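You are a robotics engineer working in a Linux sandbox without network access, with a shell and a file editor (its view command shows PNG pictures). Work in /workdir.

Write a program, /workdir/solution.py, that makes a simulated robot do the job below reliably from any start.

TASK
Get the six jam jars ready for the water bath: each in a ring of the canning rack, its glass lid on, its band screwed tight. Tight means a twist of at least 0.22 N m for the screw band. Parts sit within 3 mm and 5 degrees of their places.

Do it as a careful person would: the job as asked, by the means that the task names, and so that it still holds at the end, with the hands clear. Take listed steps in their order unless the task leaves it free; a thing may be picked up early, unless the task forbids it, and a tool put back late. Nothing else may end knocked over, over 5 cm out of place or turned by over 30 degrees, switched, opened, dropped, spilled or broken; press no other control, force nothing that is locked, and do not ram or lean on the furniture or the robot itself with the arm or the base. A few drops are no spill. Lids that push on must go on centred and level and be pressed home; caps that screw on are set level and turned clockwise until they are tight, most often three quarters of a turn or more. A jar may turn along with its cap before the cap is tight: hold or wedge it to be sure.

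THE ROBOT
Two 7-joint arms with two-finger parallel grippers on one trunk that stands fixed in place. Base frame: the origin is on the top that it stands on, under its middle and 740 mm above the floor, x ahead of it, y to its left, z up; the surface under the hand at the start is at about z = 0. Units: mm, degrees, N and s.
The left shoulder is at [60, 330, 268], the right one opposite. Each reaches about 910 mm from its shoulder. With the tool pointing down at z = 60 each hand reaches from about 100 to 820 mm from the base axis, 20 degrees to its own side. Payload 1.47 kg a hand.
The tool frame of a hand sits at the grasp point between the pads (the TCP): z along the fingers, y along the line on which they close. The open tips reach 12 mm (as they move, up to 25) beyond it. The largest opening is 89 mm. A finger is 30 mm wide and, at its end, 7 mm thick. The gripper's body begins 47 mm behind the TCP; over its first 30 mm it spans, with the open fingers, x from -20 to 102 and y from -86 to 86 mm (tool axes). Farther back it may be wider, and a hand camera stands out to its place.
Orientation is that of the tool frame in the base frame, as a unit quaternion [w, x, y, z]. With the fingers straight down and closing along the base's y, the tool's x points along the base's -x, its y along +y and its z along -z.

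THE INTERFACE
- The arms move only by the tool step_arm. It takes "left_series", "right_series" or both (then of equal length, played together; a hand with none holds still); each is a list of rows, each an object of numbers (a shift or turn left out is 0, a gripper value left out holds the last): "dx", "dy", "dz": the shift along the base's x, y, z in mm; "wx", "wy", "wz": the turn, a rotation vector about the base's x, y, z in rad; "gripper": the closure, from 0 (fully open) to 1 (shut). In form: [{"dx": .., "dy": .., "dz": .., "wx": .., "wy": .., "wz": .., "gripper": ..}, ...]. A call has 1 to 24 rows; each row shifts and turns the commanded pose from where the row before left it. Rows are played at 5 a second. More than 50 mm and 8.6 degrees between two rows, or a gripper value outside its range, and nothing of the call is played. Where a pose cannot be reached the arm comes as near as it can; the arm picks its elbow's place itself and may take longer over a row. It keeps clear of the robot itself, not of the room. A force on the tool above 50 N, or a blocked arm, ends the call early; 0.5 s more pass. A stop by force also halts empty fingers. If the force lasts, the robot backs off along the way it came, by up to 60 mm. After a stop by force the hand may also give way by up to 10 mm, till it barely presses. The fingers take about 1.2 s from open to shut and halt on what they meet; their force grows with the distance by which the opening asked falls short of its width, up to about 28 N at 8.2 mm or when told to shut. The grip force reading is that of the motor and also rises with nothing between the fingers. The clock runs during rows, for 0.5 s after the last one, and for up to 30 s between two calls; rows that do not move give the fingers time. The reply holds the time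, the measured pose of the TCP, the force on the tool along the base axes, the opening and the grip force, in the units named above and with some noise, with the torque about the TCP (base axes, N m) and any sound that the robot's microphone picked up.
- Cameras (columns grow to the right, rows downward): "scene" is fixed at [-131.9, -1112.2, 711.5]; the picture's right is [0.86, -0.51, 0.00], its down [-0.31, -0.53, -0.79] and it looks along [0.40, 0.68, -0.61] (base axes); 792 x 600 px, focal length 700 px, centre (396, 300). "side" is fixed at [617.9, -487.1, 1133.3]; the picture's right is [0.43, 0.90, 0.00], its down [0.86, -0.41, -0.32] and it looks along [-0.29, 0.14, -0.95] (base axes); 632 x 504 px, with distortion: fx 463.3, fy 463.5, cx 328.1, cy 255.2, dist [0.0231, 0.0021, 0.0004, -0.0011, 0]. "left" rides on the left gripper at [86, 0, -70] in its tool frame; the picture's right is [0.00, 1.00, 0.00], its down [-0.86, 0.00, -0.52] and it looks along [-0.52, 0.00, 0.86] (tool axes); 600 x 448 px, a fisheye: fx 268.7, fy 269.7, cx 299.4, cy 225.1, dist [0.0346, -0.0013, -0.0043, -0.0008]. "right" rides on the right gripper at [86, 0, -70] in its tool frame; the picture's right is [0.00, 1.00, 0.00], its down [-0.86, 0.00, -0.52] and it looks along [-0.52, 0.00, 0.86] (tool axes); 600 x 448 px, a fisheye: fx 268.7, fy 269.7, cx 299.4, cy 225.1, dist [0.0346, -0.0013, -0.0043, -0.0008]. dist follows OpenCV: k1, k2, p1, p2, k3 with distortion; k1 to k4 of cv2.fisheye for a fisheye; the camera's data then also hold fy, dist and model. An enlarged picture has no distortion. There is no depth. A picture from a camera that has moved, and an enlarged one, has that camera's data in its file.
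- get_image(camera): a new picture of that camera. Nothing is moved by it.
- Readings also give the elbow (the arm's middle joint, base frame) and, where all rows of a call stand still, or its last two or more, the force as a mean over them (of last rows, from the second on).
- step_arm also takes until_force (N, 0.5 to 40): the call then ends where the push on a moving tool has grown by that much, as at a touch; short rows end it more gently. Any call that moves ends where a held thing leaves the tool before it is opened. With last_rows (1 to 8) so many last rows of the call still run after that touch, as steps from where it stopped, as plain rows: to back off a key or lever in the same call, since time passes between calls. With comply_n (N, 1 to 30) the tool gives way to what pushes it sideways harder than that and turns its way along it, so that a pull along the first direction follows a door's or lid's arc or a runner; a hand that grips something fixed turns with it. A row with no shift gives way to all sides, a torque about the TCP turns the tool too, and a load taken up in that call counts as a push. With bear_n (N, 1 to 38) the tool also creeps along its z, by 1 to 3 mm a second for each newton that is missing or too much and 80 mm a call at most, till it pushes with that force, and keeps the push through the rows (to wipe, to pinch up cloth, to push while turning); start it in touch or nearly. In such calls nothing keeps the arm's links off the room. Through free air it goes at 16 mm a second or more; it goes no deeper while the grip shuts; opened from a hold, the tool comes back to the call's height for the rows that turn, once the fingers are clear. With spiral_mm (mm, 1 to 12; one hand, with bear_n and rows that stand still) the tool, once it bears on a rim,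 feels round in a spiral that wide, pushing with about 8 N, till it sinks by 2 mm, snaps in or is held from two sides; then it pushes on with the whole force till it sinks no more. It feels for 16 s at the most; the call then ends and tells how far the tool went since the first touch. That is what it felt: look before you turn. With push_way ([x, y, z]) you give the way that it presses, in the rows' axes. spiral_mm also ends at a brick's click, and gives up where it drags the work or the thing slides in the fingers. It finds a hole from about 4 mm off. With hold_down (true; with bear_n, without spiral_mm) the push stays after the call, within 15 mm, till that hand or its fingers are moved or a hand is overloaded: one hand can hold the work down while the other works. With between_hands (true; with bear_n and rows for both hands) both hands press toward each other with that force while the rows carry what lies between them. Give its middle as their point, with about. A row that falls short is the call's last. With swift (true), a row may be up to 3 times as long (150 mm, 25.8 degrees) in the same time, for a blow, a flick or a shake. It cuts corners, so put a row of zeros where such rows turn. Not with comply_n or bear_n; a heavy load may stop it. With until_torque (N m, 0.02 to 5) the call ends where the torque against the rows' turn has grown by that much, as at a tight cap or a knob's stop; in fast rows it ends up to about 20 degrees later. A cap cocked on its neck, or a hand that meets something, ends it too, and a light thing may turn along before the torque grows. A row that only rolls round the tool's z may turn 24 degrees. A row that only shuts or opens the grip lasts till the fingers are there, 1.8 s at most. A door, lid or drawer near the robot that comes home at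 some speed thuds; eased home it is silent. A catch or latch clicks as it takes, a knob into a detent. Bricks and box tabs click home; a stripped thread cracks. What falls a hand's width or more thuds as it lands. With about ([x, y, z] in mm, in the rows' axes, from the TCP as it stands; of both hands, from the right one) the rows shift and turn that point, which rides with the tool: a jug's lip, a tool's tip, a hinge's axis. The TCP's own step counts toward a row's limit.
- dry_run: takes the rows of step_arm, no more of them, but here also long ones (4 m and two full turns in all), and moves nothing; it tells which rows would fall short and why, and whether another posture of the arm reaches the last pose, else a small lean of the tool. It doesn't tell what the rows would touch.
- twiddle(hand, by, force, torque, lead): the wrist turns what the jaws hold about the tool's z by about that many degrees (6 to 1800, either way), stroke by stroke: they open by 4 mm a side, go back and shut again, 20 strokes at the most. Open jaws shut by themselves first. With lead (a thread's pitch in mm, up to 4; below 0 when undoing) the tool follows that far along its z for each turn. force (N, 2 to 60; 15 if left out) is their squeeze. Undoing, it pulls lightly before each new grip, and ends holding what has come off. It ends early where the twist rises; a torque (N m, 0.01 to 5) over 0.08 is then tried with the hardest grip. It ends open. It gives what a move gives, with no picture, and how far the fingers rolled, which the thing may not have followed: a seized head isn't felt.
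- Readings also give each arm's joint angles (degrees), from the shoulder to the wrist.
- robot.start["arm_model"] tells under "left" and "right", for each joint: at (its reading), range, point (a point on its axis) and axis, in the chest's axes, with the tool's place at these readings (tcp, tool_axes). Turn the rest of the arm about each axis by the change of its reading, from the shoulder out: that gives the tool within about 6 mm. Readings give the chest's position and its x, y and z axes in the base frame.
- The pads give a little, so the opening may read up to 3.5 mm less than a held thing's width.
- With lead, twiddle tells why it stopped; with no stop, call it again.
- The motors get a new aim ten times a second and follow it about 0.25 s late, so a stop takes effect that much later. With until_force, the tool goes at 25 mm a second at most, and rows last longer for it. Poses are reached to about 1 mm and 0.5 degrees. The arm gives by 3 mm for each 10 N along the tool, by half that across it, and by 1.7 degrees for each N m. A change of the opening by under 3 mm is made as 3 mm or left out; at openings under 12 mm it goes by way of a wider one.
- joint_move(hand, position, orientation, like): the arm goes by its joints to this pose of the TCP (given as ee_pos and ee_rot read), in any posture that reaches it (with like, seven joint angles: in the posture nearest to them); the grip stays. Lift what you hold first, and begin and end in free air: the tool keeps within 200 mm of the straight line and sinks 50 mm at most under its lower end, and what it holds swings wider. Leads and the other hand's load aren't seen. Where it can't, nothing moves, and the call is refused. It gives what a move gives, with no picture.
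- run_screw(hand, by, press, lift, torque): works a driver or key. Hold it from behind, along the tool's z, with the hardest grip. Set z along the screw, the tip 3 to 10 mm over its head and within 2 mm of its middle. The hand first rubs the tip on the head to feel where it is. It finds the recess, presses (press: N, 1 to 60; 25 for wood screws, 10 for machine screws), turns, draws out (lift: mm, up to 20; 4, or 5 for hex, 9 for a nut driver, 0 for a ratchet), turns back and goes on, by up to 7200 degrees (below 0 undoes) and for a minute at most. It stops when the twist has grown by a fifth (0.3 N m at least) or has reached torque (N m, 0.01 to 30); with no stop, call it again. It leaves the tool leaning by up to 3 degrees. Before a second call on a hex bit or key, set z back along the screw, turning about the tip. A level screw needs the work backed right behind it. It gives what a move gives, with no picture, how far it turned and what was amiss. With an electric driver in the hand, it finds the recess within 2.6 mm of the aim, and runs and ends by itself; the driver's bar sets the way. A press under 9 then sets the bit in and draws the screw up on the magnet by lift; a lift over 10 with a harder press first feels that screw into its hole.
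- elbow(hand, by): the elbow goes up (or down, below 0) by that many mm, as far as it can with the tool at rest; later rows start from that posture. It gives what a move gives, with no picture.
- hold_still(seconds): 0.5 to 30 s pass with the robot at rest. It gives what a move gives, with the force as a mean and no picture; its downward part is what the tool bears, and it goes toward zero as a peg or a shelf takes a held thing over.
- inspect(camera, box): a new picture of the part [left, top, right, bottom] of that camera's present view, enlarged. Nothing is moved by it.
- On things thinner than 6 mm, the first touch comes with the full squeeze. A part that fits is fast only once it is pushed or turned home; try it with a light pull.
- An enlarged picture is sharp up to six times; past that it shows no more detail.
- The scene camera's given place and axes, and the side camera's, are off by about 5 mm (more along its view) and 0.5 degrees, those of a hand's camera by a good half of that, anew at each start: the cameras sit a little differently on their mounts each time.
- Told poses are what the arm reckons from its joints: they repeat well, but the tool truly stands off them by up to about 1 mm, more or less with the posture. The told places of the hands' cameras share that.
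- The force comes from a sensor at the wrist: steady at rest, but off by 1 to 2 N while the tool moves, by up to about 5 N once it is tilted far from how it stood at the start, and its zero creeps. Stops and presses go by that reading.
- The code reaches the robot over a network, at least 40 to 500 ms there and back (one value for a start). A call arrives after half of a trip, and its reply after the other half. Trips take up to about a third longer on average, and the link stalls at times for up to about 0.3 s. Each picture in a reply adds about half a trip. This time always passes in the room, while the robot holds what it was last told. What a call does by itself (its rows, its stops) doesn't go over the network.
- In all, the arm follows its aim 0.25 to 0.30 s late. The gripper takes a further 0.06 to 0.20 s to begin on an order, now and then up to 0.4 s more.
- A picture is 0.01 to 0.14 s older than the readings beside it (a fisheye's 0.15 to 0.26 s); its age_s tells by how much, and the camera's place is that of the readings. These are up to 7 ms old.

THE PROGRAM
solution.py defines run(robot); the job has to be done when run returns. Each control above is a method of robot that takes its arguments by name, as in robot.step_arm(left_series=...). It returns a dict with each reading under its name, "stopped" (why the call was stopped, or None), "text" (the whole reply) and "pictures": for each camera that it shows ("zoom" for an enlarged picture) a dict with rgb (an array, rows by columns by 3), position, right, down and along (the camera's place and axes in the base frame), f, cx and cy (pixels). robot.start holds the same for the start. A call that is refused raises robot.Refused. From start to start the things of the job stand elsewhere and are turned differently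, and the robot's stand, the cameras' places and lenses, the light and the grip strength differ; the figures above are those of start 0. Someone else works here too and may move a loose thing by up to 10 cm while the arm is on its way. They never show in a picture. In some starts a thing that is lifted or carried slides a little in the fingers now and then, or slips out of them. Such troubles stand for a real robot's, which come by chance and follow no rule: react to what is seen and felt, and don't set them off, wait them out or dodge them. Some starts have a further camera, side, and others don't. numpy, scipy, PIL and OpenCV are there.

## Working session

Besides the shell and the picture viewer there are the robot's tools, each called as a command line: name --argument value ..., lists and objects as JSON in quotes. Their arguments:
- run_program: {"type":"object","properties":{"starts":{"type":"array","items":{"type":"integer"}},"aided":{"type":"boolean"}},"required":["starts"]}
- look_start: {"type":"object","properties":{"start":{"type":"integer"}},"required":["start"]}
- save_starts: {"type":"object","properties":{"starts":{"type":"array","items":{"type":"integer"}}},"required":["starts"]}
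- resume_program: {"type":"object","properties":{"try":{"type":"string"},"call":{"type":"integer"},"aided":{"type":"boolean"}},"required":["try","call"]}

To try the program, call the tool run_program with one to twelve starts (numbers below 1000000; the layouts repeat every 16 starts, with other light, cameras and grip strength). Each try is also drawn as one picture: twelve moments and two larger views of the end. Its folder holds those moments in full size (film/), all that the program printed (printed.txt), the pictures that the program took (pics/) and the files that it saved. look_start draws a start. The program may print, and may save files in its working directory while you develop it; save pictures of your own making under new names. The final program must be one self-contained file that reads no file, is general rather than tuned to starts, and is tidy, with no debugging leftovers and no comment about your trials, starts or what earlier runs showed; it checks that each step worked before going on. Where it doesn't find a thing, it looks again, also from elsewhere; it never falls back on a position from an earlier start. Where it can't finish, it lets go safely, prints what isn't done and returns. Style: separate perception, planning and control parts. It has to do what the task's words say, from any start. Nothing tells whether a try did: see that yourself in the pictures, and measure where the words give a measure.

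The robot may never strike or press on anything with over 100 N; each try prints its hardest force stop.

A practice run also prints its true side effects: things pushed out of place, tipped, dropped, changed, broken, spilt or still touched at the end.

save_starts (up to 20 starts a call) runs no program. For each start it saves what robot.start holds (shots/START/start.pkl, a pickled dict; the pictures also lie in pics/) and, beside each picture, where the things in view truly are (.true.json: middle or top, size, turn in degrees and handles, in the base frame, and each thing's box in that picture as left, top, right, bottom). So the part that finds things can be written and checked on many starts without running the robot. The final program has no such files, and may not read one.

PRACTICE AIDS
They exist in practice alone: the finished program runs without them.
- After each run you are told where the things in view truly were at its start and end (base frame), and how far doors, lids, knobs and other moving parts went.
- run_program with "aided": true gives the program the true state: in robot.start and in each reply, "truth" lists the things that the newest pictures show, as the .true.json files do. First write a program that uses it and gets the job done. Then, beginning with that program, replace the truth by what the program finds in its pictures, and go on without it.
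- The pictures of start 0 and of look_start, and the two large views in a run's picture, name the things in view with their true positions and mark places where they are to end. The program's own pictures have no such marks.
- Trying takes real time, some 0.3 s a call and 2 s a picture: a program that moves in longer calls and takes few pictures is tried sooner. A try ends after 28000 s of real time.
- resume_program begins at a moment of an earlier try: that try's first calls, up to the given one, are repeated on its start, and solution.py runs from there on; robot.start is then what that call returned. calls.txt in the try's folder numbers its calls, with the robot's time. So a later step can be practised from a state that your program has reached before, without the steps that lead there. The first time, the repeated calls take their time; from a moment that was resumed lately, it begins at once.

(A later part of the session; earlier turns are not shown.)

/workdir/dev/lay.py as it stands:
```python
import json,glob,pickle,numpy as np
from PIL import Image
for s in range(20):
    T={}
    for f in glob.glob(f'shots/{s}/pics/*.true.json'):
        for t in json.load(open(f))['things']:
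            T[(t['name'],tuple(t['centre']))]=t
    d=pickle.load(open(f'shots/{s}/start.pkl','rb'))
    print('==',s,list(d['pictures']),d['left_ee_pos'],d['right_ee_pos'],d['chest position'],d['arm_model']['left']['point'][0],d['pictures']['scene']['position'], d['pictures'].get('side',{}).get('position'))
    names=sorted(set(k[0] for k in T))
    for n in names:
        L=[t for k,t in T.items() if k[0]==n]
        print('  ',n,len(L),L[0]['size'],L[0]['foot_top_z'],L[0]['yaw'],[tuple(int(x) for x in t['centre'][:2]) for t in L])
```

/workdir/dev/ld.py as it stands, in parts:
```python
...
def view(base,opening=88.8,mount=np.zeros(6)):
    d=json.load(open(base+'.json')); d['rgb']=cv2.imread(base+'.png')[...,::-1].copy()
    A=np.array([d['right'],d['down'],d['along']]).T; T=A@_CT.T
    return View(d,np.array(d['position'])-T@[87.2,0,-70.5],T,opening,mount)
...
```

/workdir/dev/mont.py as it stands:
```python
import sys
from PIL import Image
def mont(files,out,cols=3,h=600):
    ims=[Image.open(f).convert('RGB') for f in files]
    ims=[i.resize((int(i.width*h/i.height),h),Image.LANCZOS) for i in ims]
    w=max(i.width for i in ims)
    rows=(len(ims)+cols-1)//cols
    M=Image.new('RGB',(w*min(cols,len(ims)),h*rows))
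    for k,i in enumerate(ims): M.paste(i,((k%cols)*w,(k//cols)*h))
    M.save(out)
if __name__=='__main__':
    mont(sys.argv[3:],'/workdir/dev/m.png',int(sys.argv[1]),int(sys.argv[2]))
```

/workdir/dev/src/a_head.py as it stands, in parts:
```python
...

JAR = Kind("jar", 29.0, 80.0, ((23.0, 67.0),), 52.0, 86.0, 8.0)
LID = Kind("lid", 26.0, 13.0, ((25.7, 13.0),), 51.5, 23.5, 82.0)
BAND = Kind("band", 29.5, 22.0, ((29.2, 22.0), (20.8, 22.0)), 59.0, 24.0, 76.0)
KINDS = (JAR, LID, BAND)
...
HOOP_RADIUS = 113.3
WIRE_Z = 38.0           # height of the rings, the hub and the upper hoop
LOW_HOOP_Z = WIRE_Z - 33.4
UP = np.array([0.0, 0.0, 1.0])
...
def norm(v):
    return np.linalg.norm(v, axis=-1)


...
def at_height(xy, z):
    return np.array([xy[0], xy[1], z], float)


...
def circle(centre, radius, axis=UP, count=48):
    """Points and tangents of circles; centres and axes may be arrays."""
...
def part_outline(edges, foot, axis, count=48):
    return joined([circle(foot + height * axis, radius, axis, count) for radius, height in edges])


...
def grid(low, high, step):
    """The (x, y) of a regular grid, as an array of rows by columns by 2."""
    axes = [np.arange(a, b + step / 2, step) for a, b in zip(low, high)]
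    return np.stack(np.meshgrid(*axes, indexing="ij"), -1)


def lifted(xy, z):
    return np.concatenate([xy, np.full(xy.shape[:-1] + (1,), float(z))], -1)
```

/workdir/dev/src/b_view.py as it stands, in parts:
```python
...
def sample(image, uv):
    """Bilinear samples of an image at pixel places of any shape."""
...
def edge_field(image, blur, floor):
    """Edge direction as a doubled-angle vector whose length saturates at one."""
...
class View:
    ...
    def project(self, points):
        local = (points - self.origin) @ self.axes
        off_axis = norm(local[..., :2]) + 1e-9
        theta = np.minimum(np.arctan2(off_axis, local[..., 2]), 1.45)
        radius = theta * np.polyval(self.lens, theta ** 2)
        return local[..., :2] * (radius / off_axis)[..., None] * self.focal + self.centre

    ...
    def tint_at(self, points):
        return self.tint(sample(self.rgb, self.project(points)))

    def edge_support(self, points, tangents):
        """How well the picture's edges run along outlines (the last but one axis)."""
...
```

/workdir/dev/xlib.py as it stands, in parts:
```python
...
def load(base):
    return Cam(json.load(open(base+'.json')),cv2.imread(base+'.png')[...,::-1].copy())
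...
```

```bash
cd /workdir && cat dev/ld.py dev/xlib.py dev/kin0.py dev/t2.py && cat solution.py
```

```text
"""loads the solution parts + saved pictures for offline tests"""
import glob,json,sys,re,time
import numpy as np,cv2
for _f in sorted(glob.glob('/workdir/dev/src/[a-y]*.py')): exec(compile(open(_f).read(),_f,'exec'),globals())
np.set_printoptions(precision=2,suppress=True,linewidth=170)
_s,_c=0.5186,0.8550
_CT=np.array([[0,1,0],[-_c,0,-_s],[-_s,0,_c]]).T
def view(base,opening=88.8,mount=np.zeros(6)):
    d=json.load(open(base+'.json')); d['rgb']=cv2.imread(base+'.png')[...,::-1].copy()
    A=np.array([d['right'],d['down'],d['along']]).T; T=A@_CT.T
    return View(d,np.array(d['position'])-T@[87.2,0,-70.5],T,opening,mount)
def save(f,im): cv2.imwrite(f,np.ascontiguousarray(im[...,::-1]).astype(np.uint8) if im.ndim==3 else im)
"""experiment helpers"""
import numpy as np, pickle, json, cv2
from scipy.spatial.transform import Rotation as Rot
from kin0 import Kin, down
np.set_printoptions(precision=2,suppress=True,linewidth=170)
def q2R(q): return Rot.from_quat([q[1],q[2],q[3],q[0]]).as_matrix()
def R2q(R):
    q=Rot.from_matrix(R).as_quat(); return [float(q[3]),float(q[0]),float(q[1]),float(q[2])]
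class Cam:
    def __init__(s,d,rgb=None):
        s.d=d; s.rgb=d.get('rgb') if rgb is None else rgb
        s.p=np.array(d['position'],float); s.R=np.array([d['right'],d['down'],d['along']],float).T
        s.f=np.array([d['f'],d.get('fy',d['f'])]); s.c=np.array([d['cx'],d['cy']]); s.model=d.get('model'); s.k=np.array(d.get('dist',[0]*5),float)
    def proj(s,X):
        Y=(np.asarray(X,float)-s.p)@s.R
        if s.model=='fisheye':
            r=np.hypot(Y[...,0],Y[...,1])+1e-12; t=np.arctan2(r,Y[...,2]); t2=t*t
            td=t*(1+t2*(s.k[0]+t2*(s.k[1]+t2*(s.k[2]+t2*s.k[3]))))
            u=Y[...,:2]*(td/r)[...,None]
        else:
            u=Y[...,:2]/Y[...,2:]
            if s.model=='radial':
                r2=(u**2).sum(-1,keepdims=True); u=u*(1+s.k[0]*r2+s.k[1]*r2*r2)
        return u*s.f+s.c
    def ray(s,uv):
        u=(np.asarray(uv,float)-s.c)/s.f
        if s.model=='fisheye':
            td=np.linalg.norm(u,axis=-1,keepdims=True)+1e-12;t=td.copy()
            for _ in range(8):
                t2=t*t; t=td/(1+t2*(s.k[0]+t2*(s.k[1]+t2*(s.k[2]+t2*s.k[3]))))
            v=np.concatenate([u/td*np.sin(t),np.cos(t)],-1)
        else: v=np.concatenate([u,np.ones_like(u[...,:1])],-1)
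        return v@s.R.T
    def at_z(s,uv,z):
        v=s.ray(uv); return s.p+v*((z-s.p[2])/v[...,2:])
    def ortho(s,c,half,z,res):
        g=np.arange(-half,half+res/2,res); X=np.stack(np.broadcast_arrays(c[0]+g[:,None],c[1]+g[None,:],z),-1)
        uv=s.proj(X).astype(np.float32); return cv2.remap(s.rgb,uv[...,0],uv[...,1],cv2.INTER_CUBIC)
def load(base):
    return Cam(json.load(open(base+'.json')),cv2.imread(base+'.png')[...,::-1].copy())
def save(f,im): cv2.imwrite(f,np.ascontiguousarray(im[...,::-1]) if im.ndim==3 else im)
def yaw_of(R): return np.degrees(np.arctan2(-R[1,0],-R[0,0]))
class X:
    def __init__(s,robot): s.robot=robot; s.r=robot.start; s.n=0; s.log=[]
    def pos(s,h): return np.array(s.r[h+'_ee_pos'])
    def rot(s,h): return q2R(s.r[h+'_ee_rot'])
    def show(s,h,tag=''):
        r=s.r; R=s.rot(h)
        std={'stopped','text','clock','truth','pictures','chest position','chest axes','head pan, tilt','arm_model'}
        extra={k:v for k,v in r.items() if k not in std and not k.startswith(('left_','right_')) and 'joints allow' not in k and not k.startswith('stopped')}
        print(f"{tag} t={r['clock']} {h} p={r[h+'_ee_pos']} yaw={yaw_of(R):.1f} tilt={np.degrees(R[:2,2])} F={r[h+'_ft_force']} M={r[h+'_moment']} w={r[h+'_width']} g={r[h+'_finger_force']} q={[round(v) for v in r[h+'_joint angles']]} stop={(r['stopped'] or '')[:90]} {extra if extra else ''}")
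    def step(s,h,rows,tag='',**kw):
        s.r=s.robot.step_arm(**{h+'_series':rows},**kw)
        if tag is not None: s.show(h,tag)
        return s.r
    def move(s,h,p,R=None,v=40,g=None,tag='move',turn=None,**kw):
        d=np.array(p,float)-s.pos(h)
        w=Rot.from_matrix(R@s.rot(h).T).as_rotvec() if R is not None else np.zeros(3)
        if turn is not None: w=np.array([0,0,np.radians(turn)])
        n=max(1,int(np.ceil(max(np.linalg.norm(d)/v,np.degrees(np.linalg.norm(w))/8.4))))
        row=dict(zip(('dx','dy','dz','wx','wy','wz'),map(float,np.r_[d,w]/n)))
        if g is not None: row['gripper']=g
        while n>0:
            k=min(n,24); n-=k
            s.step(h,[row]*k,tag if n==0 else None,**kw)
            if s.r['stopped']:
                if n: s.show(h,tag)
                break
        return s.r
    def grip(s,h,w,tag='grip'):
        return s.step(h,[dict(gripper=float(np.clip(1-w/88.8,0,1)))],tag)
    def jm(s,h,p,R,like=None):
        kw={} if like is None else dict(like=[float(v) for v in like])
        try: s.r=s.robot.joint_move(hand=h,position=[float(v) for v in p],orientation=R2q(R),**kw); s.show(h,'jm'); return True
        except s.robot.Refused as e: print('refused',e); return False
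    def still(s,h,t=0.5):
        s.r=s.robot.hold_still(seconds=t); s.show(h,'still')
    def pic(s,c):
        a=s.robot.get_image(camera=c); s.truth=a.get('truth'); return Cam(a['pictures'][c])
    def zoom(s,c,box):
        a=s.robot.inspect(camera=c,box=[int(v) for v in box]); return Cam(a['pictures']['zoom'])
    def zoom_at(s,c,P,half,cam=None):
        cam=cam or Cam(s.robot.start['pictures'][c]); uv=cam.proj(P); k=half*cam.f[0]/np.linalg.norm(np.array(P)-cam.p)
        H,W=cam.rgb.shape[:2]
        return s.zoom(c,[max(0,uv[0]-k),max(0,uv[1]-k),min(W,uv[0]+k),min(H,uv[1]+k)])
import numpy as np, pickle, json, glob
from scipy.spatial.transform import Rotation as Rot
def rodr(a,t):
    K=np.array([[0,-a[2],a[1]],[a[2],0,-a[0]],[-a[1],a[0],0]])
    return np.eye(3)+np.sin(t)*K+(1-np.cos(t))*K@K
class Kin:
    def __init__(s,start,hand):
        m=start['arm_model'][hand]
        C=np.array(start['chest axes']).T; c=np.array(start['chest position'])
        s.at=np.array(m['at']); s.lim=np.array(m['range'])
        s.P=np.array(m['point'])@C.T+c; s.A=np.array(m['axis'])@C.T
        s.A/=np.linalg.norm(s.A,axis=1)[:,None]
        s.tcp=C@np.array(m['tcp'])+c; s.R=C@np.array(m['tool_axes']).T
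    def fk(s,q):
        R=np.eye(3);t=np.zeros(3);P=[];A=[]
        for i in range(7):
            P.append(R@s.P[i]+t);A.append(R@s.A[i])
            Ri=rodr(s.A[i],np.radians(q[i]-s.at[i]))
            t=t+R@(s.P[i]-Ri@s.P[i]);R=R@Ri
        return R@s.tcp+t,R@s.R,np.array(P),np.array(A)
    def ik(s,p,Rt,q,margin=2,it=80):
        q=np.array(q,float)
        for k in range(it):
            x,R,P,A=s.fk(q)
            e=np.r_[p-x,200*Rot.from_matrix(Rt@R.T).as_rotvec()]
            if np.linalg.norm(e)<0.3: return q
            J=np.r_[np.cross(A,x-P).T,200*A.T]
            free=np.ones(7,bool)
            for _ in range(3):
                Jf=J*free
                dq=np.degrees(Jf.T@np.linalg.solve(Jf@Jf.T+100*np.eye(6),e))
                hit=((q>=s.lim[:,1]-margin)&(dq>0))|((q<=s.lim[:,0]+margin)&(dq<0))
                if not hit.any():break
                free&=~hit
            dq*=min(1,20/max(np.abs(dq).max(),1e-9))
            q=np.clip(q+dq,s.lim[:,0]+margin,s.lim[:,1]-margin)
        return None
def down(yaw): return Rot.from_euler('z',yaw,degrees=True).as_matrix()@np.diag([-1,1,-1.])
if __name__=='__main__':
    np.set_printoptions(precision=1,suppress=True,linewidth=150)
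    d=pickle.load(open('shots/0/start.pkl','rb'))
    for h in ('left','right'):
        k=Kin(d,h); x,R,P,A=k.fk(np.zeros(7)); print(h,x,R,P,A,sep='\n')
    k=Kin(d,'left')
    print(k.fk([73.1, -78.2, -70.8, 181.1, -70.8, 77.6, -105.9])[:2])
    k=Kin(d,'right');rng=np.random.default_rng(0)
    for z in (8,70,150,250):
      for r in (100,115,130,150,175,200,230,260):
        sol=[]
        for i in range(30):
            q=k.ik(np.array([60+r,-330,z]),down(rng.uniform(-180,180)),rng.uniform(k.lim[:,0],k.lim[:,1]))
            if q is not None: sol.append(q)
        sol.sort(key=lambda q:-k.fk(q)[2][3,2])
        print(z,r,len(sol),sol[0] if sol else None,k.fk(sol[0])[2][3] if sol else None)
from ld import *
import pickle
M={};res={}
for s in range(12):
    D=f'/workdir/runs/011_start{s}/'
    T=json.load(open(D+'truth.json')); tr=T[0]
    for h in ('left','right'):
        V=[view(f[:-4]) for f in sorted(glob.glob(D+f'pics/*{h}.png'))[1:]]
        if len(V)<=3: continue
        rack=Rack(np.array(tr['centre'][:2]),tr['yaw'])
        W=[v for v in V[:3] if norm(v.origin[:2]-rack.xy)<350 and sample(v.usable,v.project(rack_outline(rack)[0])).mean()>.8]
        r,share,m=fit_rack(V[3:]+W,rack,np.zeros(6)); M[s,h]=m
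        for v in V: v.remount(m)
        for t in T[1:]:
            for nm,r0,z0 in {'red jam jar':[('jam',23,67)],'glass lid':[('lid',26,13)],'screw band':[('bo',29.3,22),('bi',20.8,22)]}[t['name']]:
                x=np.r_[t['centre'][:2],z0,r0]
                U=[v for v in V if norm(v.origin[:2]-x[:2])<1.2*(v.origin[2]-z0) and sample(v.usable,v.project(circle(x[:3],r0)[0])).min()>.9]
                if len(U)<3: continue
                for reach in (3,2,1.5):
                    tr_=[v.trace(*circle(x[:3],x[3]),reach) for v in U]
                    f=lambda x: np.concatenate([v.misfit(circle(x[:3],x[3])[0],a) for v,a in zip(U,tr_)])
                    x=robust_fit(f,x,x,[20]*4)
                res.setdefault(nm,[]).append(np.r_[x[:2]-t['centre'][:2],x[2:]])
print(np.mean(list(M.values()),0),np.std(list(M.values()),0))
for k,v in res.items(): print(k,len(v),np.median(v,0),np.std(v,0))
pickle.dump(M,open('mounts.pkl','wb'))
print(M[5,'left'],M[5,'right'])
import sys,time; sys.path.insert(0,'/workdir/dev')
from xlib import *
def run(robot):
    x=X(robot); K={h:Kin(robot.start,h) for h in ('left','right')}; S={'left':1,'right':-1}
    def show(h,tag=''):
        r=x.r; print(tag,r[h+'_ee_pos'],[round(v) for v in r[h+'_joint angles']],r['stopped'] or '',[v for k,v in r.items() if 'reach' in k] or '')
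    x.show=show
    def go(h,p,rel,flip=0):
        sh=K[h].P[0][:2]; az=np.degrees(np.arctan2(*(np.array(p[:2])-sh)[::-1])); R=down(az+rel+180)
        seed=[-S[h]*az,-20,0,120,0,70,S[h]*rel] if not flip else [-S[h]*az,-30,0,150,160*flip,-70,(S[h]*rel)%360-180]
        q=K[h].ik(np.array(p,float),R,seed,margin=15); print('plan',q.round()); x.jm(h,p,R,q)
    def pol(h,r,az,z): return np.r_[K[h].P[0][:2]+r*np.array([np.cos(np.radians(az)),S[h]*np.sin(np.radians(az))]),z]
    for h in S: go(h,pol(h,300,70,350),-S[h]*90)
    H='right'; x.grip(H,72,tag=None)
    go(H,[200,54,100],0)
    for p in ([95,54,24],[125,-36,22],[110,0,22],[140,0,22],[60,0,140],[60,0,100]):
        out=[]
        for hd in (-60,-30,0,30,60,90,120,150,180,210):
            d=np.array(p)-x.pos(H); w=np.radians(hd-70)
            a=robot.dry_run(right_series=[dict(wz=float(w)),dict(dx=d[0],dy=d[1],dz=d[2])])
            out.append('B' if 'body' in a['text'] else '.' if 'fall short' not in a['text'] else '?')
        print(p,''.join(out),a['text'][:100])
    go(H,pol(H,300,70,350),90)
    H='left'
    go(H,[139,488,250],-40,flip=1)
    x.move(H,[139,488,130]); x.pic(H); x.grip(H,76,tag=None); x.move(H,[139,488,70],until_force=5); x.move(H,[139,488,200])
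    x.move(H,[250,350,200]); x.move(H,[416,81,200],turn=-150); x.move(H,[416,81,120]); x.move(H,[416,81,200]); x.move(H,[200,200,200]); x.move(H,[122,183,200],turn=-60); x.move(H,[122,183,40],until_force=5)
```

```bash
cd /workdir && ls runs && cat runs/012*/printed.txt | head -50; python3 dev/lay.py | head -120; cat shots/0/pics/*left.true.json | head -c 1500
```

```text
002_start5
003_start5
004_start5
005_start5
006_start5
007_start5
008_start5
009_start5
010_start5
011_start0
011_start1
011_start10
011_start11
011_start2
011_start3
011_start4
011_start5
011_start6
011_start7
011_start8
011_start9
012_start10
plan [-70. -34.   0. 128.   0.  87. -90.]
jm [162.0, 612.1, 350.2] [-66, -34, -3, 128, -1, 87, -88]  
plan [-70. -34.  -0. 128.  -0.  87. -90.]
jm [162.3, -612.1, 350.3] [-66, -34, -2, 128, -1, 87, -88]  
plan [ 70.   0.  -0. 140.   0.  40.  -0.]
jm [199.1, 54.7, 99.4] [56, 1, 14, 140, 0, 40, 0]  
[95, 54, 24] B.....B..B right hand would fall short: row 2 (row 2: the arm would meet the robot's body; short by 20.0 mm and
[125, -36, 22] .......... every row is in reach
[110, 0, 22] .....B..B. every row is in reach
[140, 0, 22] .......... every row is in reach
[60, 0, 140] .....B..B. every row is in reach
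[60, 0, 100] B...BBB.B. every row is in reach
plan [-70. -34.  -0. 128.  -0.  87. -90.]
jm [162.1, -611.5, 349.8] [-66, -34, -3, 128, -1, 87, -88]  
Traceback (most recent call last):
  File "solution.py", line 25, in run
    go(H,[139,488,250],-40,flip=1)
    ~~^^^^^^^^^^^^^^^^^^^^^^^^^^^^
  File "solution.py", line 11, in go
    q=K[h].ik(np.array(p,float),R,seed,margin=15); print('plan',q.round()); x.jm(h,p,R,q)
                                                                ^^^^^^^
AttributeError: 'NoneType' object has no attribute 'round'
== 0 ['scene', 'right', 'left', 'side'] [461.6, -36.7, 248.0] [315.8, -489.1, 267.2] [-0.0, -0.2, 268.0] [60.0, 330.0, 0.0] [ -131.9 -1112.2   711.5] [ 617.9 -487.1 1133.3]
   canning rack 1 [231.0, 253.0, 69.0] [0.0, 69.0] -93.0 [(378, -288)]
   glass lid 6 [52.0, 52.0, 13.0] [0.0, 13.0] -87.0 [(152, -216), (191, -92), (130, 82), (120, -555), (367, -627), (285, -777)]
   red jam jar 6 [58.0, 58.0, 80.0] [0.0, 80.0] 25.0 [(310, -109), (354, 13), (239, -9), (550, 176), (409, -84), (466, 22)]
   screw band 3 [59.0, 58.0, 22.0] [0.0, 22.0] 174.0 [(320, -499), (443, -538), (414, -756)]
== 1 ['scene', 'right', 'left', 'side'] [462.7, 11.5, 273.8] [413.0, -422.3, 260.1] [-0.1, -0.1, 268.2] [60.0, 330.0, 0.0] [ 316.8 1028.9  975.5] [  27.3   19.8 1172.1]
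   canning rack 1 [231.0, 253.0, 69.0] [0.0, 69.0] -83.0 [(375, -87)]
   glass lid 6 [52.0, 52.0, 13.0] [0.0, 13.0] -25.0 [(131, -113), (238, 365), (71, 156), (428, -435), (185, -548), (569, -365)]
   red jam jar 6 [58.0, 58.0, 80.0] [0.0, 80.0] -92.0 [(356, 107), (252, 98), (142, 14), (461, 107), (309, 207), (440, 197)]
   screw band 3 [59.0, 58.0, 22.0] [0.0, 22.0] -139.0 [(236, -434), (185, -271), (288, -558)]
== 2 ['scene', 'right', 'left', 'side'] [373.6, 273.7, 307.2] [388.7, -49.2, 315.8] [-0.1, 0.1, 267.9] [60.0, 330.0, 0.0] [ 608.7 -913.9  974.6] [-174.8   70.5 1105.9]
   canning rack 1 [231.0, 253.0, 69.0] [0.0, 69.0] -90.0 [(355, 110)]
   glass lid 6 [52.0, 52.0, 13.0] [0.0, 13.0] -88.0 [(256, 279), (215, 382), (126, 475), (420, -178), (506, -278), (145, 44)]
   red jam jar 6 [58.0, 58.0, 80.0] [0.0, 80.0] -100.0 [(355, 309), (345, 413), (374, 545), (472, 335), (151, 180), (492, 467)]
   screw band 3 [59.0, 58.0, 22.0] [0.0, 22.0] -99.0 [(264, -76), (282, -176), (137, -205)]
== 3 ['scene', 'right', 'left', 'side'] [456.5, 227.0, 285.2] [367.1, -135.6, 325.9] [-0.1, 0.1, 268.1] [60.0, 330.0, 0.0] [ 401.4 1167.2  983.6] [ -26.5   43.7 1118.9]
   canning rack 1 [231.0, 253.0, 69.0] [0.0, 69.0] -91.0 [(362, 103)]
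   glass lid 6 [52.0, 52.0, 13.0] [0.0, 13.0] 162.0 [(238, 356), (533, 436), (123, 163), (215, -78), (146, -164), (348, -284)]
   red jam jar 6 [58.0, 58.0, 80.0] [0.0, 80.0] 160.0 [(350, 292), (161, 450), (296, 449), (480, 274), (430, 402), (378, 493)]
   screw band 3 [59.0, 58.0, 22.0] [0.0, 22.0] 87.0 [(156, 37), (479, -89), (355, -76)]
== 4 ['scene', 'right', 'left', 'side'] [409.5, 215.7, 269.4] [474.5, -135.9, 288.5] [-0.1, -0.1, 267.9] [60.0, 330.0, 0.0] [ 666.3 -976.1 1542.6] [ -79.7 -121.9 1506.7]
   canning rack 1 [231.0, 253.0, 69.0] [0.0, 69.0] -95.0 [(378, 100)]
   glass lid 6 [52.0, 52.0, 13.0] [0.0, 13.0] 89.0 [(185, 276), (424, 418), (337, 527), (257, -89), (201, -169), (184, -285)]
   red jam jar 6 [58.0, 58.0, 80.0] [0.0, 80.0] 3.0 [(318, 291), (524, 445), (230, 405), (439, 294), (337, 424), (517, 530)]
   screw band 3 [59.0, 58.0, 22.0] [0.0, 22.0] 38.0 [(399, -166), (174, 28), (291, -280)]
== 5 ['scene', 'right', 'left', 'side'] [386.8, 63.6, 302.4] [417.1, -333.7, 260.0] [0.1, 0.0, 268.0] [60.0, 330.0, 0.0] [-92.9   1.8 787.3] [ 417.1  253.1 1441.9]
   canning rack 1 [231.0, 253.0, 69.0] [0.0, 69.0] -84.0 [(374, 10)]
   glass lid 6 [52.0, 52.0, 13.0] [0.0, 13.0] -32.0 [(206, 406), (209, 235), (356, 418), (150, -112), (235, -213), (358, -421)]
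   red jam jar 6 [58.0, 58.0, 80.0] [0.0, 80.0] 165.0 [(167, 6), (127, 149), (354, 312), (381, 214), (456, 341), (577, 335)]
   screw band 3 [59.0, 58.0, 22.0] [0.0, 22.0] -89.0 [(330, -190), (469, -186), (123, -215)]
== 6 ['scene', 'right', 'left', 'side'] [438.5, 150.2, 293.0] [365.0, -142.5, 350.0] [-0.2, 0.1, 268.0] [60.0, 330.0, 0.0] [ 719.7 -757.3 1168.8] [-60.4 974.9 449.5]
   canning rack 1 [231.0, 253.0, 69.0] [0.0, 69.0] 89.0 [(366, 102)]
   glass lid 6 [52.0, 52.0, 13.0] [0.0, 13.0] 67.0 [(124, 174), (258, 344), (184, 510), (303, -166), (140, -250), (413, -352)]
   red jam jar 6 [58.0, 58.0, 80.0] [0.0, 80.0] -5.0 [(343, 290), (377, 515), (346, 425), (426, 348), (512, 330), (609, 383)]
   screw band 3 [59.0, 58.0, 22.0] [0.0, 22.0] 17.0 [(547, -344), (153, 58), (302, -257)]
== 7 ['scene', 'right', 'left', 'side'] [462.9, -5.1, 280.6] [68.8, -730.4, 320.8] [0.0, -0.0, 267.8] [60.0, 330.0, 0.0] [  538.1 -1080.6   715.9] [ 103.6 -496.  1126.3]
   canning rack 1 [231.0, 253.0, 69.0] [0.0, 69.0] -92.0 [(367, -295)]
   glass lid 6 [52.0, 52.0, 13.0] [0.0, 13.0] -99.0 [(247, -98), (419, -118), (191, 74), (186, -379), (82, -484), (400, -734)]
   red jam jar 6 [58.0, 58.0, 80.0] [0.0, 80.0] -163.0 [(153, -183), (334, -47), (358, 61), (506, -115), (599, -27), (511, 112)]
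   screw band 3 [59.0, 58.0, 22.0] [0.0, 22.0] 112.0 [(250, -495), (267, -639), (124, -672)]
== 8 ['scene', 'right', 'left', 'side'] [454.3, -86.8, 288.7] [68.3, -730.4, 288.3] [-0.2, 0.1, 267.9] [60.0, 330.0, 0.0] [  112.1 -1283.7   726.3] [ 408.1 -424.  1149.9]
   canning rack 1 [231.0, 253.0, 69.0] [0.0, 69.0] -90.0 [(357, -481)]
   glass lid 6 [52.0, 52.0, 13.0] [0.0, 13.0] -49.0 [(283, -310), (144, -121), (434, -86), (145, -524), (342, -839), (130, -614)]
   red jam jar 6 [58.0, 58.0, 80.0] [0.0, 80.0] -47.0 [(178, -244), (541, -103), (294, -103), (422, -295), (368, -197), (534, -197)]
   screw band 3 [59.0, 58.0, 22.0] [0.0, 22.0] -110.0 [(326, -655), (428, -754), (60, -766)]
== 9 ['scene', 'right', 'left', 'side'] [387.1, 252.6, 306.3] [385.5, -67.4, 336.5] [-0.1, -0.0, 268.0] [60.0, 330.0, 0.0] [  62.5 -764.3  695.5] [ -89.7  184.5 1102.9]
   canning rack 1 [231.0, 253.0, 69.0] [0.0, 69.0] -90.0 [(355, 110)]
   glass lid 6 [52.0, 52.0, 13.0] [0.0, 13.0] -153.0 [(149, 50), (386, 429), (233, 305), (174, 155), (454, -107), (392, -383)]
   red jam jar 6 [58.0, 58.0, 80.0] [0.0, 80.0] -99.0 [(332, 298), (261, 484), (372, 512), (446, 272), (600, 487), (474, 359)]
   screw band 3 [59.0, 58.0, 22.0] [0.0, 22.0] -33.0 [(367, -268), (349, -141), (271, -354)]
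== 10 ['scene', 'right', 'left', 'side'] [385.3, 69.7, 312.0] [407.4, -219.4, 297.6] [-0.2, 0.0, 268.0] [60.0, 330.0, 0.0] [ 413.1 1131.  1098.2] [ -99.  -416.5 1032.8]
   canning rack 1 [231.0, 253.0, 69.0] [0.0, 69.0] 179.0 [(416, 81)]
   glass lid 6 [52.0, 52.0, 13.0] [0.0, 13.0] -170.0 [(393, 401), (122, 183), (249, 284), (213, -295), (233, 54), (424, -215)]
   red jam jar 6 [58.0, 58.0, 80.0] [0.0, 80.0] 51.0 [(291, 398), (139, 488), (528, 475), (550, 384), (463, 296), (265, 514)]
   screw band 3 [59.0, 58.0, 22.0] [0.0, 22.0] -179.0 [(95, 54), (101, -108), (216, -114)]
== 11 ['scene', 'right', 'left', 'side'] [459.1, 56.1, 342.0] [409.9, -215.1, 292.1] [0.1, -0.0, 267.9] [60.0, 330.0, 0.0] [232.6 763.7 835.6] [ -61.9 -160.8 1126.4]
   canning rack 1 [231.0, 253.0, 69.0] [0.0, 69.0] -90.0 [(355, 10)]
   glass lid 6 [52.0, 52.0, 13.0] [0.0, 13.0] 117.0 [(173, 44), (266, 201), (521, 443), (202, -165), (202, -277), (292, -182)]
   red jam jar 6 [58.0, 58.0, 80.0] [0.0, 80.0] -71.0 [(449, 198), (336, 301), (159, 460), (294, 421), (520, 339), (376, 410)]
   screw band 3 [59.0, 58.0, 22.0] [0.0, 22.0] 88.0 [(182, -39), (522, -290), (263, -473)]
== 12 ['scene', 'right', 'left', 'side'] [389.3, -42.0, 334.5] [67.7, -730.7, 283.9] [0.1, -0.1, 268.0] [60.0, 330.0, 0.0] [  602.2 -1024.9   739.1] [-158.5 -161.9 1506.1]
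   canning rack 1 [231.0, 253.0, 69.0] [0.0, 69.0] -91.0 [(326, -287)]
   glass lid 6 [52.0, 52.0, 13.0] [0.0, 13.0] -69.0 [(196, -113), (92, -22), (209, 5), (95, -197), (121, -431), (88, -657)]
   red jam jar 6 [58.0, 58.0, 80.0] [0.0, 80.0] 140.0 [(334, -108), (305, -8), (497, 65), (448, -87), (345, 143), (398, 1)]
   screw band 3 [59.0, 58.0, 22.0] [0.0, 22.0] -63.0 [(234, -477), (311, -565), (266, -667)]
== 13 ['scene', 'right', 'left', 'side'] [387.2, 58.1, 340.0] [382.8, -259.7, 292.2] [0.1, 0.1, 268.1] [60.0, 330.0, 0.0] [-213.6 -348.8  966.2] [ 495.1  106.5 1506.5]
   canning rack 1 [231.0, 253.0, 69.0] [0.0, 69.0] -90.0 [(355, 110)]
   glass lid 6 [52.0, 52.0, 13.0] [0.0, 13.0] 56.0 [(150, 231), (261, 277), (388, 550), (140, -253), (154, 109), (284, -333)]
   red jam jar 6 [58.0, 58.0, 80.0] [0.0, 80.0] -3.0 [(134, 468), (391, 362), (413, 466), (486, 305), (537, 490), (291, 386)]
   screw band 3 [59.0, 58.0, 22.0] [0.0, 22.0] -101.0 [(459, -102), (213, -102), (353, -86)]
== 14 ['scene', 'right', 'left', 'side'] [387.3, 462.6, 328.7] [462.5, -6.6, 265.8] [-0.1, 0.1, 268.0] [60.0, 330.0, 0.0] [187.8 996.2 753.4] [ -53.   362.9 1479. ]
   canning rack 1 [231.0, 253.0, 69.0] [0.0, 69.0] 88.0 [(357, 213)]
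   glass lid 6 [52.0, 52.0, 13.0] [0.0, 13.0] -158.0 [(256, 384), (388, 489), (276, 624), (120, -175), (478, -92), (249, 34)]
   red jam jar 6 [58.0, 58.0, 80.0] [0.0, 80.0] 63.0 [(149, 432), (504, 435), (366, 615), (395, 390), (298, 489), (534, 613)]
   screw band 3 [59.0, 58.0, 22.0] [0.0, 22.0] 75.0 [(266, -122), (370, -102), (124, 34)]
== 15 ['scene', 'right', 'left', 'side'] [380.1, 93.6, 289.5] [378.6, -266.1, 319.4] [0.0, 0.1, 268.0] [60.0, 330.0, 0.0] [463.9 790.5 832.5] [ -60.4 -267.7 1144.1]
   canning rack 1 [231.0, 253.0, 69.0] [0.0, 69.0] -91.0 [(368, 9)]
   glass lid 6 [52.0, 52.0, 13.0] [0.0, 13.0] -137.0 [(452, 428), (108, 210), (125, -36), (60, -118), (262, -215), (147, -270)]
   red jam jar 6 [58.0, 58.0, 80.0] [0.0, 80.0] -162.0 [(384, 195), (332, 361), (253, 188), (490, 178), (518, 286), (587, 432)]
   screw band 3 [59.0, 58.0, 22.0] [0.0, 22.0] -91.0 [(348, -174), (365, -283), (186, -403)]
== 16 ['scene', 'right', 'left', 'side'] [390.6, -30.6, 331.0] [68.4, -730.5, 301.2] [-0.1, -0.0, 268.0] [60.0, 330.0, 0.0] [  601.9 -1674.2  1269.2] [  68.9  -16.  1168.4]
   canning rack 1 [231.0, 253.0, 69.0] [0.0, 69.0] -93.0 [(378, -289)]
   glass lid 6 [52.0, 52.0, 13.0] [0.0, 13.0] -87.0 [(152, -216), (191, -92), (130, 82), (120, -555), (367, -627), (284, -777)]
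   red jam jar 6 [58.0, 58.0, 80.0] [0.0, 80.0] 25.0 [(310, -109), (354, 13), (239, -9), (550, 176), (409, -84), (466, 21)]
   screw band 3 [59.0, 58.0, 22.0] [0.0, 22.0] 174.0 [(319, -499), (443, -538), (414, -756)]
== 17 ['scene', 'right', 'left', 'side'] [492.9, -15.4, 310.5] [454.6, -395.4, 298.7] [-0.0, -0.0, 267.8] [60.0, 330.0, 0.0] [ 390.6 -955.8 1266.6] [ -36.   114.2 1135.8]
   canning rack 1 [231.0, 253.0, 69.0] [0.0, 69.0] -83.0 [(375, -87)]
   glass lid 6 [52.0, 52.0, 13.0] [0.0, 13.0] -25.0 [(131, -113), (238, 365), (71, 156), (428, -435), (185, -548), (569, -365)]
   red jam jar 6 [58.0, 58.0, 80.0] [0.0, 80.0] -92.0 [(356, 107), (252, 98), (142, 14), (461, 107), (309, 207), (440, 197)]
   screw band 3 [59.0, 58.0, 22.0] [0.0, 22.0] -139.0 [(236, -434), (185, -271), (288, -558)]
== 18 ['scene', 'right', 'left', 'side'] [472.4, 265.5, 248.9] [388.2, -51.0, 342.9] [0.1, 0.1, 268.2] [60.0, 330.0, 0.0] [ 134.2 -723.   722.1] [ 103.    33.1 1180.6]
   canning rack 1 [231.0, 253.0, 69.0] [0.0, 69.0] -90.0 [(355, 110)]
   glass lid 6 [52.0, 52.0, 13.0] [0.0, 13.0] -88.0 [(256, 279), (215, 382), (126, 475), (420, -178), (506, -278), (145, 44)]
   red jam jar 6 [58.0, 58.0, 80.0] [0.0, 80.0] -100.0 [(355, 309), (345, 413), (374, 545), (472, 335), (151, 180), (492, 467)]
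   screw band 3 [59.0, 58.0, 22.0] [0.0, 22.0] -99.0 [(264, -76), (282, -176), (137, -205)]
== 19 ['scene', 'right', 'left', 'side'] [352.5, 170.9, 347.7] [438.0, -149.5, 253.6] [0.1, -0.1, 268.1] [60.0, 330.0, 0.0] [-163.5 -350.4  936.8] [ 436.6  141.7 1153.7]
   canning rack 1 [231.0, 253.0, 69.0] [0.0, 69.0] -91.0 [(362, 103)]
   glass lid 6 [52.0, 52.0, 13.0] [0.0, 13.0] 162.0 [(238, 356), (533, 436), (123, 163), (215, -78), (146, -164), (348, -284)]
   red jam jar 6 [58.0, 58.0, 80.0] [0.0, 80.0] 160.0 [(350, 292), (161, 450), (296, 449), (480, 274), (430, 402), (378, 493)]
   screw band 3 [59.0, 58.0, 22.0] [0.0, 22.0] 87.0 [(156, 37), (479, -89), (355, -76)]
{"time_s": 0.0, "things": [{"name": "canning rack", "centre": [378.0, -288.0, 35.0], "size": [231.0, 253.0, 69.0], "yaw": -93.0, "tilt": 0, "foot_top_z": [0.0, 69.0], "box": [3, -51, 216, 213]}, {"name": "red jam jar", "centre": [310.0, -109.0, 40.0], "size": [58.0, 58.0, 80.0], "yaw": 25.0, "tilt": 0, "foot_top_z": [0.0, 80.0], "box": [173, -31, 266, 53]}, {"name": "glass lid", "centre": [152.0, -216.0, 7.0], "size": [52.0, 52.0, 13.0], "yaw": -87.0, "tilt": 0, "foot_top_z": [0.0, 13.0], "box": [133, -70, 162, -56]}, {"name": "red jam jar", "centre": [354.0, 13.0, 40.0], "size": [58.0, 58.0, 80.0], "yaw": -98.0, "tilt": 0, "foot_top_z": [0.0, 80.0], "box": [320, 17, 399, 87]}, {"name": "glass lid", "centre": [191.0, -92.0, 7.0], "size": [52.0, 52.0, 13.0], "yaw": -73.0, "tilt": 0, "foot_top_z": [0.0, 13.0], "box": [217, -90, 277, -53]}, {"name": "red jam jar", "centre": [239.0, -9.0, 40.0], "size": [58.0, 58.0, 80.0], "yaw": 96.0, "tilt": 0, "foot_top_z": [0.0, 80.0], "box": [301, -90, 386, -13]}, {"name": "glass lid", "centre": [130.0, 82.0, 7.0], "size": [52.0, 52.0, 13.0], "yaw": 176.0, "tilt": 0, "foot_top_z":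 [0.0, 13.0]}, {"name": "red jam jar", "centre": [550.0, 176.0, 40.0], "size": [58.0, 58.0, 80.0], "yaw": -116.0, "tilt": 0, "foot_top_z": [0.0, 80.0], "box": [430, 196, 491, 264]}, {"name": "glass lid", "centre": [120.0, -555.0, 7.0], "size": [52.0, 52.0, 13.0], "yaw": 11.0, "tilt": 0, "foot_top_z": [0.0, 13.0]}, {"name": "red jam jar", "centre": [409.0, -84.0, 40.
```

View /workdir/start0/pics/000_scene.png

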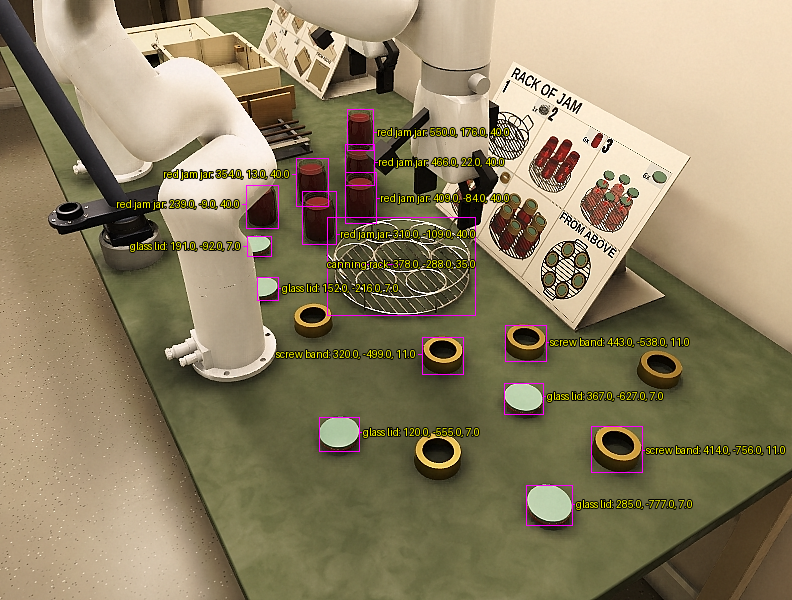

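View /workdir/start0/pics/000_left.png

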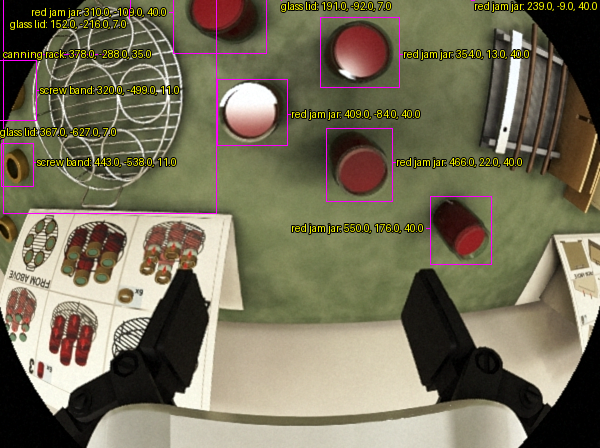

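```bash
cd /workdir && ls runs/005_start5/pics | grep png | tr '\n' ' '; P=runs/005_start5/pics; python3 dev/mont.py 3 320 $P/006_left.png $P/015_left.png $P/025_left.png $P/031_left.png $P/035_left.png $P/041_left.png $P/055_left.png $P/062_left.png $P/088_right.png
```

```text
000_left.png 000_right.png 000_scene.png 000_side.png 006_left.png 015_left.png 018_right.png 019_zoom.png 025_left.png 031_left.png 035_left.png 041_left.png 046_right.png 047_zoom.png 050_zoom.png 055_left.png 062_left.png 075_right.png 079_left.png 080_zoom.png 083_zoom.png 088_right.png 
```

View /workdir/dev/m.png

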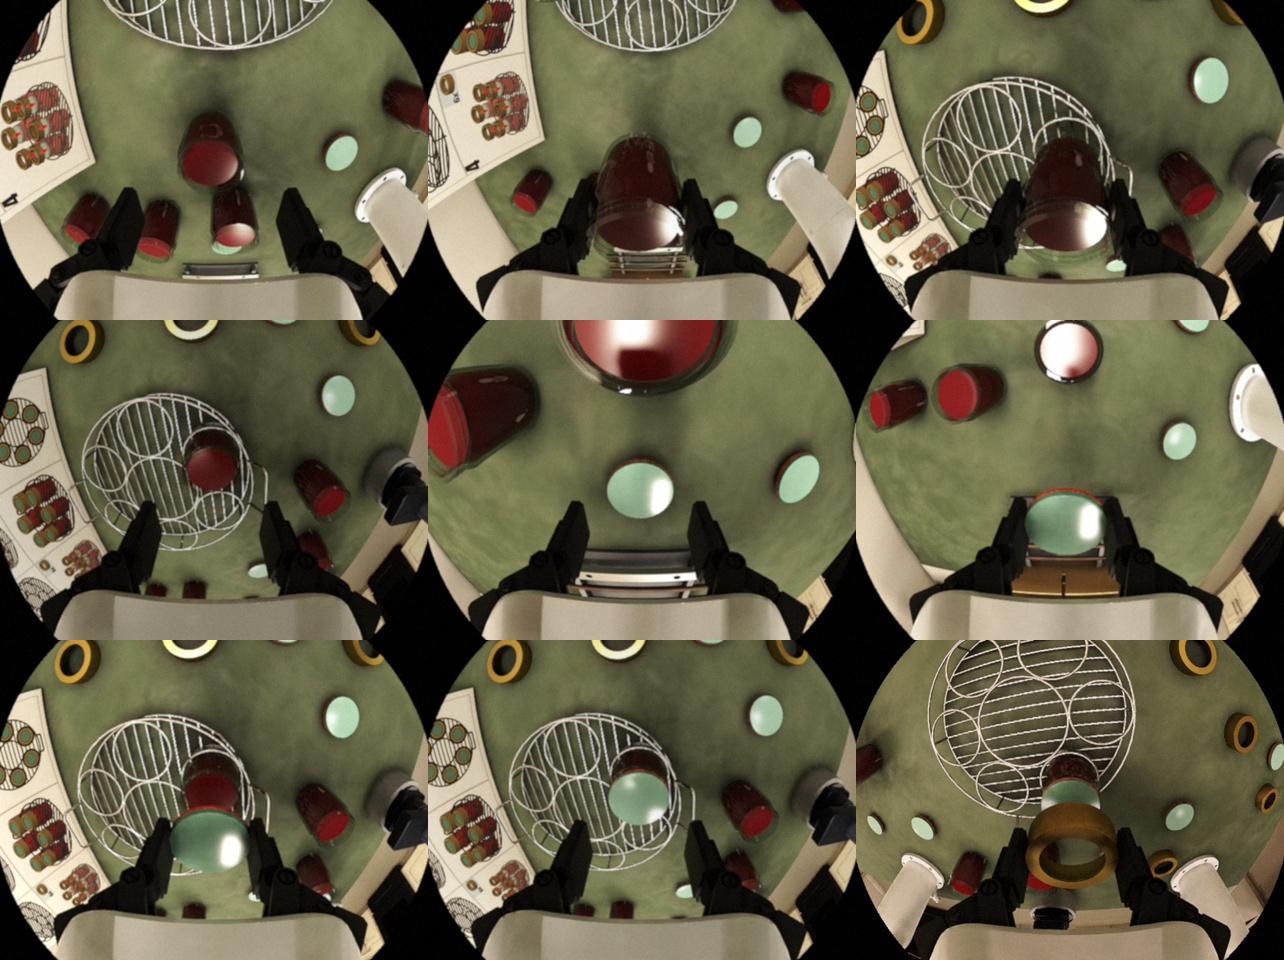

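```bash
cd /workdir/dev && python3 - <<'E'
import re
s=open('src/a_head.py').read()
s=s.replace('((23.0, 67.0),)','((22.6, 69.6),)').replace('((25.7, 13.0),), 51.5, 23.5','((25.9, 13.0),), 51.5, 28.5').replace('((29.2, 22.0), (20.8, 22.0))','((28.2, 21.7), (19.6, 21.7))').replace('WIRE_Z = 38.0 ','WIRE_Z = 41.2 ')
open('src/a_head.py','w').write(s)
E
python3 t2.py
cat > src/c_parts.py <<'E'
def ring_matches(view, kind, span=400.0, step=1.5):
    """Places on the table where the edges of a kind of part show, best first."""
    places = view.origin[:2] + grid((-span, -span), (span, span), step)
    uv = view.project(lifted(places, kind.edges[0][1]))
    edges = edge_field(sample(view.tone, uv), 0.8, 0.25) * sample(view.usable, uv)[..., None]
    offset = grid((-33, -33), (33, 33), step)
    weight = sum(np.exp(-0.5 * (norm(offset) - radius) ** 2) for radius, _ in kind.edges)
    double = 2 * np.arctan2(offset[..., 0], offset[..., 1])
    score = sum(cv2.filter2D(edges[..., i], -1, weight * wave(double) / weight.sum())
                for i, wave in enumerate((np.cos, np.sin)))
    peaks = (score > 0.35) & (score == ndimage.maximum_filter(score, 9))
    return places[peaks][np.argsort(-score[peaks])]
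E
cat > t3.py <<'E'
from ld import *
import pickle
M=pickle.load(open('mounts.pkl','rb'))
NM={'red jam jar':JAR,'glass lid':LID,'screw band':BAND}
rows=[]
for s in range(12):
    D=f'/workdir/runs/011_start{s}/'
    T=json.load(open(D+'truth.json'))
    for h in ('left','right'):
        for f in sorted(glob.glob(D+f'pics/*{h}.png'))[1:]:
            v=view(f[:-4],mount=M.get((s,h),np.zeros(6)))
            for k in KINDS:
                for xy in ring_matches(v,k):
                    d=[norm(np.array(t['centre'][:2])-xy) for t in T[1:]]; i=int(np.argmin(d))
                    ok=d[i]<5 and NM[T[1+i]['name']] is k
                    foot=at_height(xy,0); r,z=k.edges[0]
                    sup=v.edge_support(*part_outline(k.edges,foot,UP))
                    seen=sample(v.usable,v.project(part_outline(k.edges,foot,UP)[0])).mean()
                    slope=norm(xy-v.origin[:2])/(v.origin[2]-z)
                    tt=[v.tint_at(circle(foot+z*UP,rr,UP,24)[0]) for rr in (8,15,r-4,r+4,r+9)]
                    rows.append(dict(s=s,f=f,k=k.name,xy=xy,ok=ok,sup=sup,seen=seen,slope=slope,t=np.array(tt),d=d[i],near=T[1+i]['name'],uv=v.project(foot+z*UP)))
pickle.dump(rows,open('cand.pkl','wb'))
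for k in KINDS:
    for ok in (True,False):
        R=[r for r in rows if r['k']==k.name and r['ok']==ok and r['slope']<1.3 and r['seen']>.85]
        print(k.name,ok,len(R),'sup',np.percentile([r['sup'] for r in R],[0,2,10,50,90,98,100]))
        if ok:
            for j in range(5): print('   ring',j,*[np.percentile([np.median(r['t'][j,:,c]) for r in R],[0,2,50,98,100]) for c in range(3)])
E
time python3 t3.py
```

```text
[ 0.03  0.24 -1.19 -0.07 -0.1  -0.05] [2.47 2.02 2.8  0.18 0.3  0.27]
jam 9 [-0.42 -0.52 69.42 22.59] [1.01 1.25 0.19 0.11]
lid 35 [-0.45  0.15 13.05 25.88] [1.26 1.35 0.78 0.18]
bo 14 [-0.52 -0.96 21.44 28.24] [0.9  1.2  0.68 0.11]
bi 19 [-0.53 -0.96 21.43 19.54] [0.98 1.24 0.57 0.19]
[-1.96  2.14 -4.67 -0.06 -0.04  0.03] [ 3.89 -1.49 -3.05 -0.21  0.07  0.03]
jar True 175 sup [0.69 0.73 0.77 0.85 0.92 0.96 0.97]
   ring 0 [-1.68 -1.56 -1.01  0.81  0.85] [-0.    0.04  1.28  1.63  1.68] [0.26 0.27 0.35 0.45 0.48]
   ring 1 [-1.64 -1.55 -0.99  0.8   0.83] [-0.01  0.04  1.24  1.56  1.62] [0.26 0.27 0.32 0.42 0.45]
   ring 2 [-1.59 -1.48 -0.95  0.78  0.82] [-0.01  0.05  1.1   1.43  1.46] [0.23 0.24 0.29 0.4  0.42]
   ring 3 [-1.27 -1.17 -0.71 -0.32 -0.2 ] [0.03 0.06 0.15 0.41 0.44] [-0.03 -0.02  0.02  0.13  0.22]
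   ring 4 [-1.25 -0.88 -0.18  0.04  0.09] [-0.02 -0.01  0.01  0.12  0.26] [-0.05 -0.03  0.02  0.12  0.2 ]
jar False 2572 sup [0.08 0.29 0.34 0.44 0.89 0.98 0.99]
lid True 254 sup [0.66 0.94 0.98 0.98 0.99 0.99 0.99]
   ring 0 [0.47 0.5  0.68 0.91 1.05] [-0.29 -0.19 -0.15  0.    0.06] [0.08 0.13 0.18 0.32 0.35]
   ring 1 [0.48 0.5  0.68 0.87 1.01] [-0.29 -0.2  -0.15 -0.02  0.05] [0.08 0.12 0.18 0.29 0.34]
   ring 2 [0.48 0.51 0.68 0.83 0.88] [-0.28 -0.18 -0.14 -0.07 -0.05] [0.09 0.13 0.18 0.23 0.27]
   ring 3 [-0.6  -0.53 -0.21  0.04  0.13] [-0.12 -0.03  0.    0.03  0.09] [-0.08 -0.03  0.02  0.06  0.07]
   ring 4 [-0.52 -0.47 -0.12  0.11  0.19] [-0.12 -0.01  0.01  0.02  0.05] [-0.07 -0.04  0.02  0.05  0.06]
lid False 2720 sup [-0.02  0.3   0.35  0.44  0.85  0.9   0.98]
band True 116 sup [0.87 0.89 0.92 0.98 0.99 0.99 0.99]
   ring 0 [-1.99 -1.61 -1.01 -0.55 -0.36] [-0.08 -0.04  0.03  0.1   0.13] [-0.04 -0.01  0.1   0.15  0.16]
   ring 1 [-2.09 -2.02 -1.26 -0.63 -0.38] [-0.05  0.03  0.07  0.22  0.26] [-0.42 -0.33  0.04  0.13  0.14]
   ring 2 [-0.19 -0.09  0.39  0.93  1.01] [-0.08 -0.01  0.24  0.35  0.36] [-0.5  -0.49 -0.37  0.31  0.38]
   ring 3 [-0.93 -0.6  -0.27 -0.05  0.01] [-0.1  -0.04  0.03  0.08  0.1 ] [-0.19 -0.15 -0.04  0.04  0.05]
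   ring 4 [-0.6  -0.54 -0.18 -0.03  0.02] [-0.11 -0.08  0.01  0.04  0.06] [-0.09 -0.05  0.    0.06  0.07]
band False 1192 sup [0.06 0.31 0.35 0.5  0.9  0.99 0.99]
real	0m52.283s
user	0m51.938s
sys	0m2.415s
```

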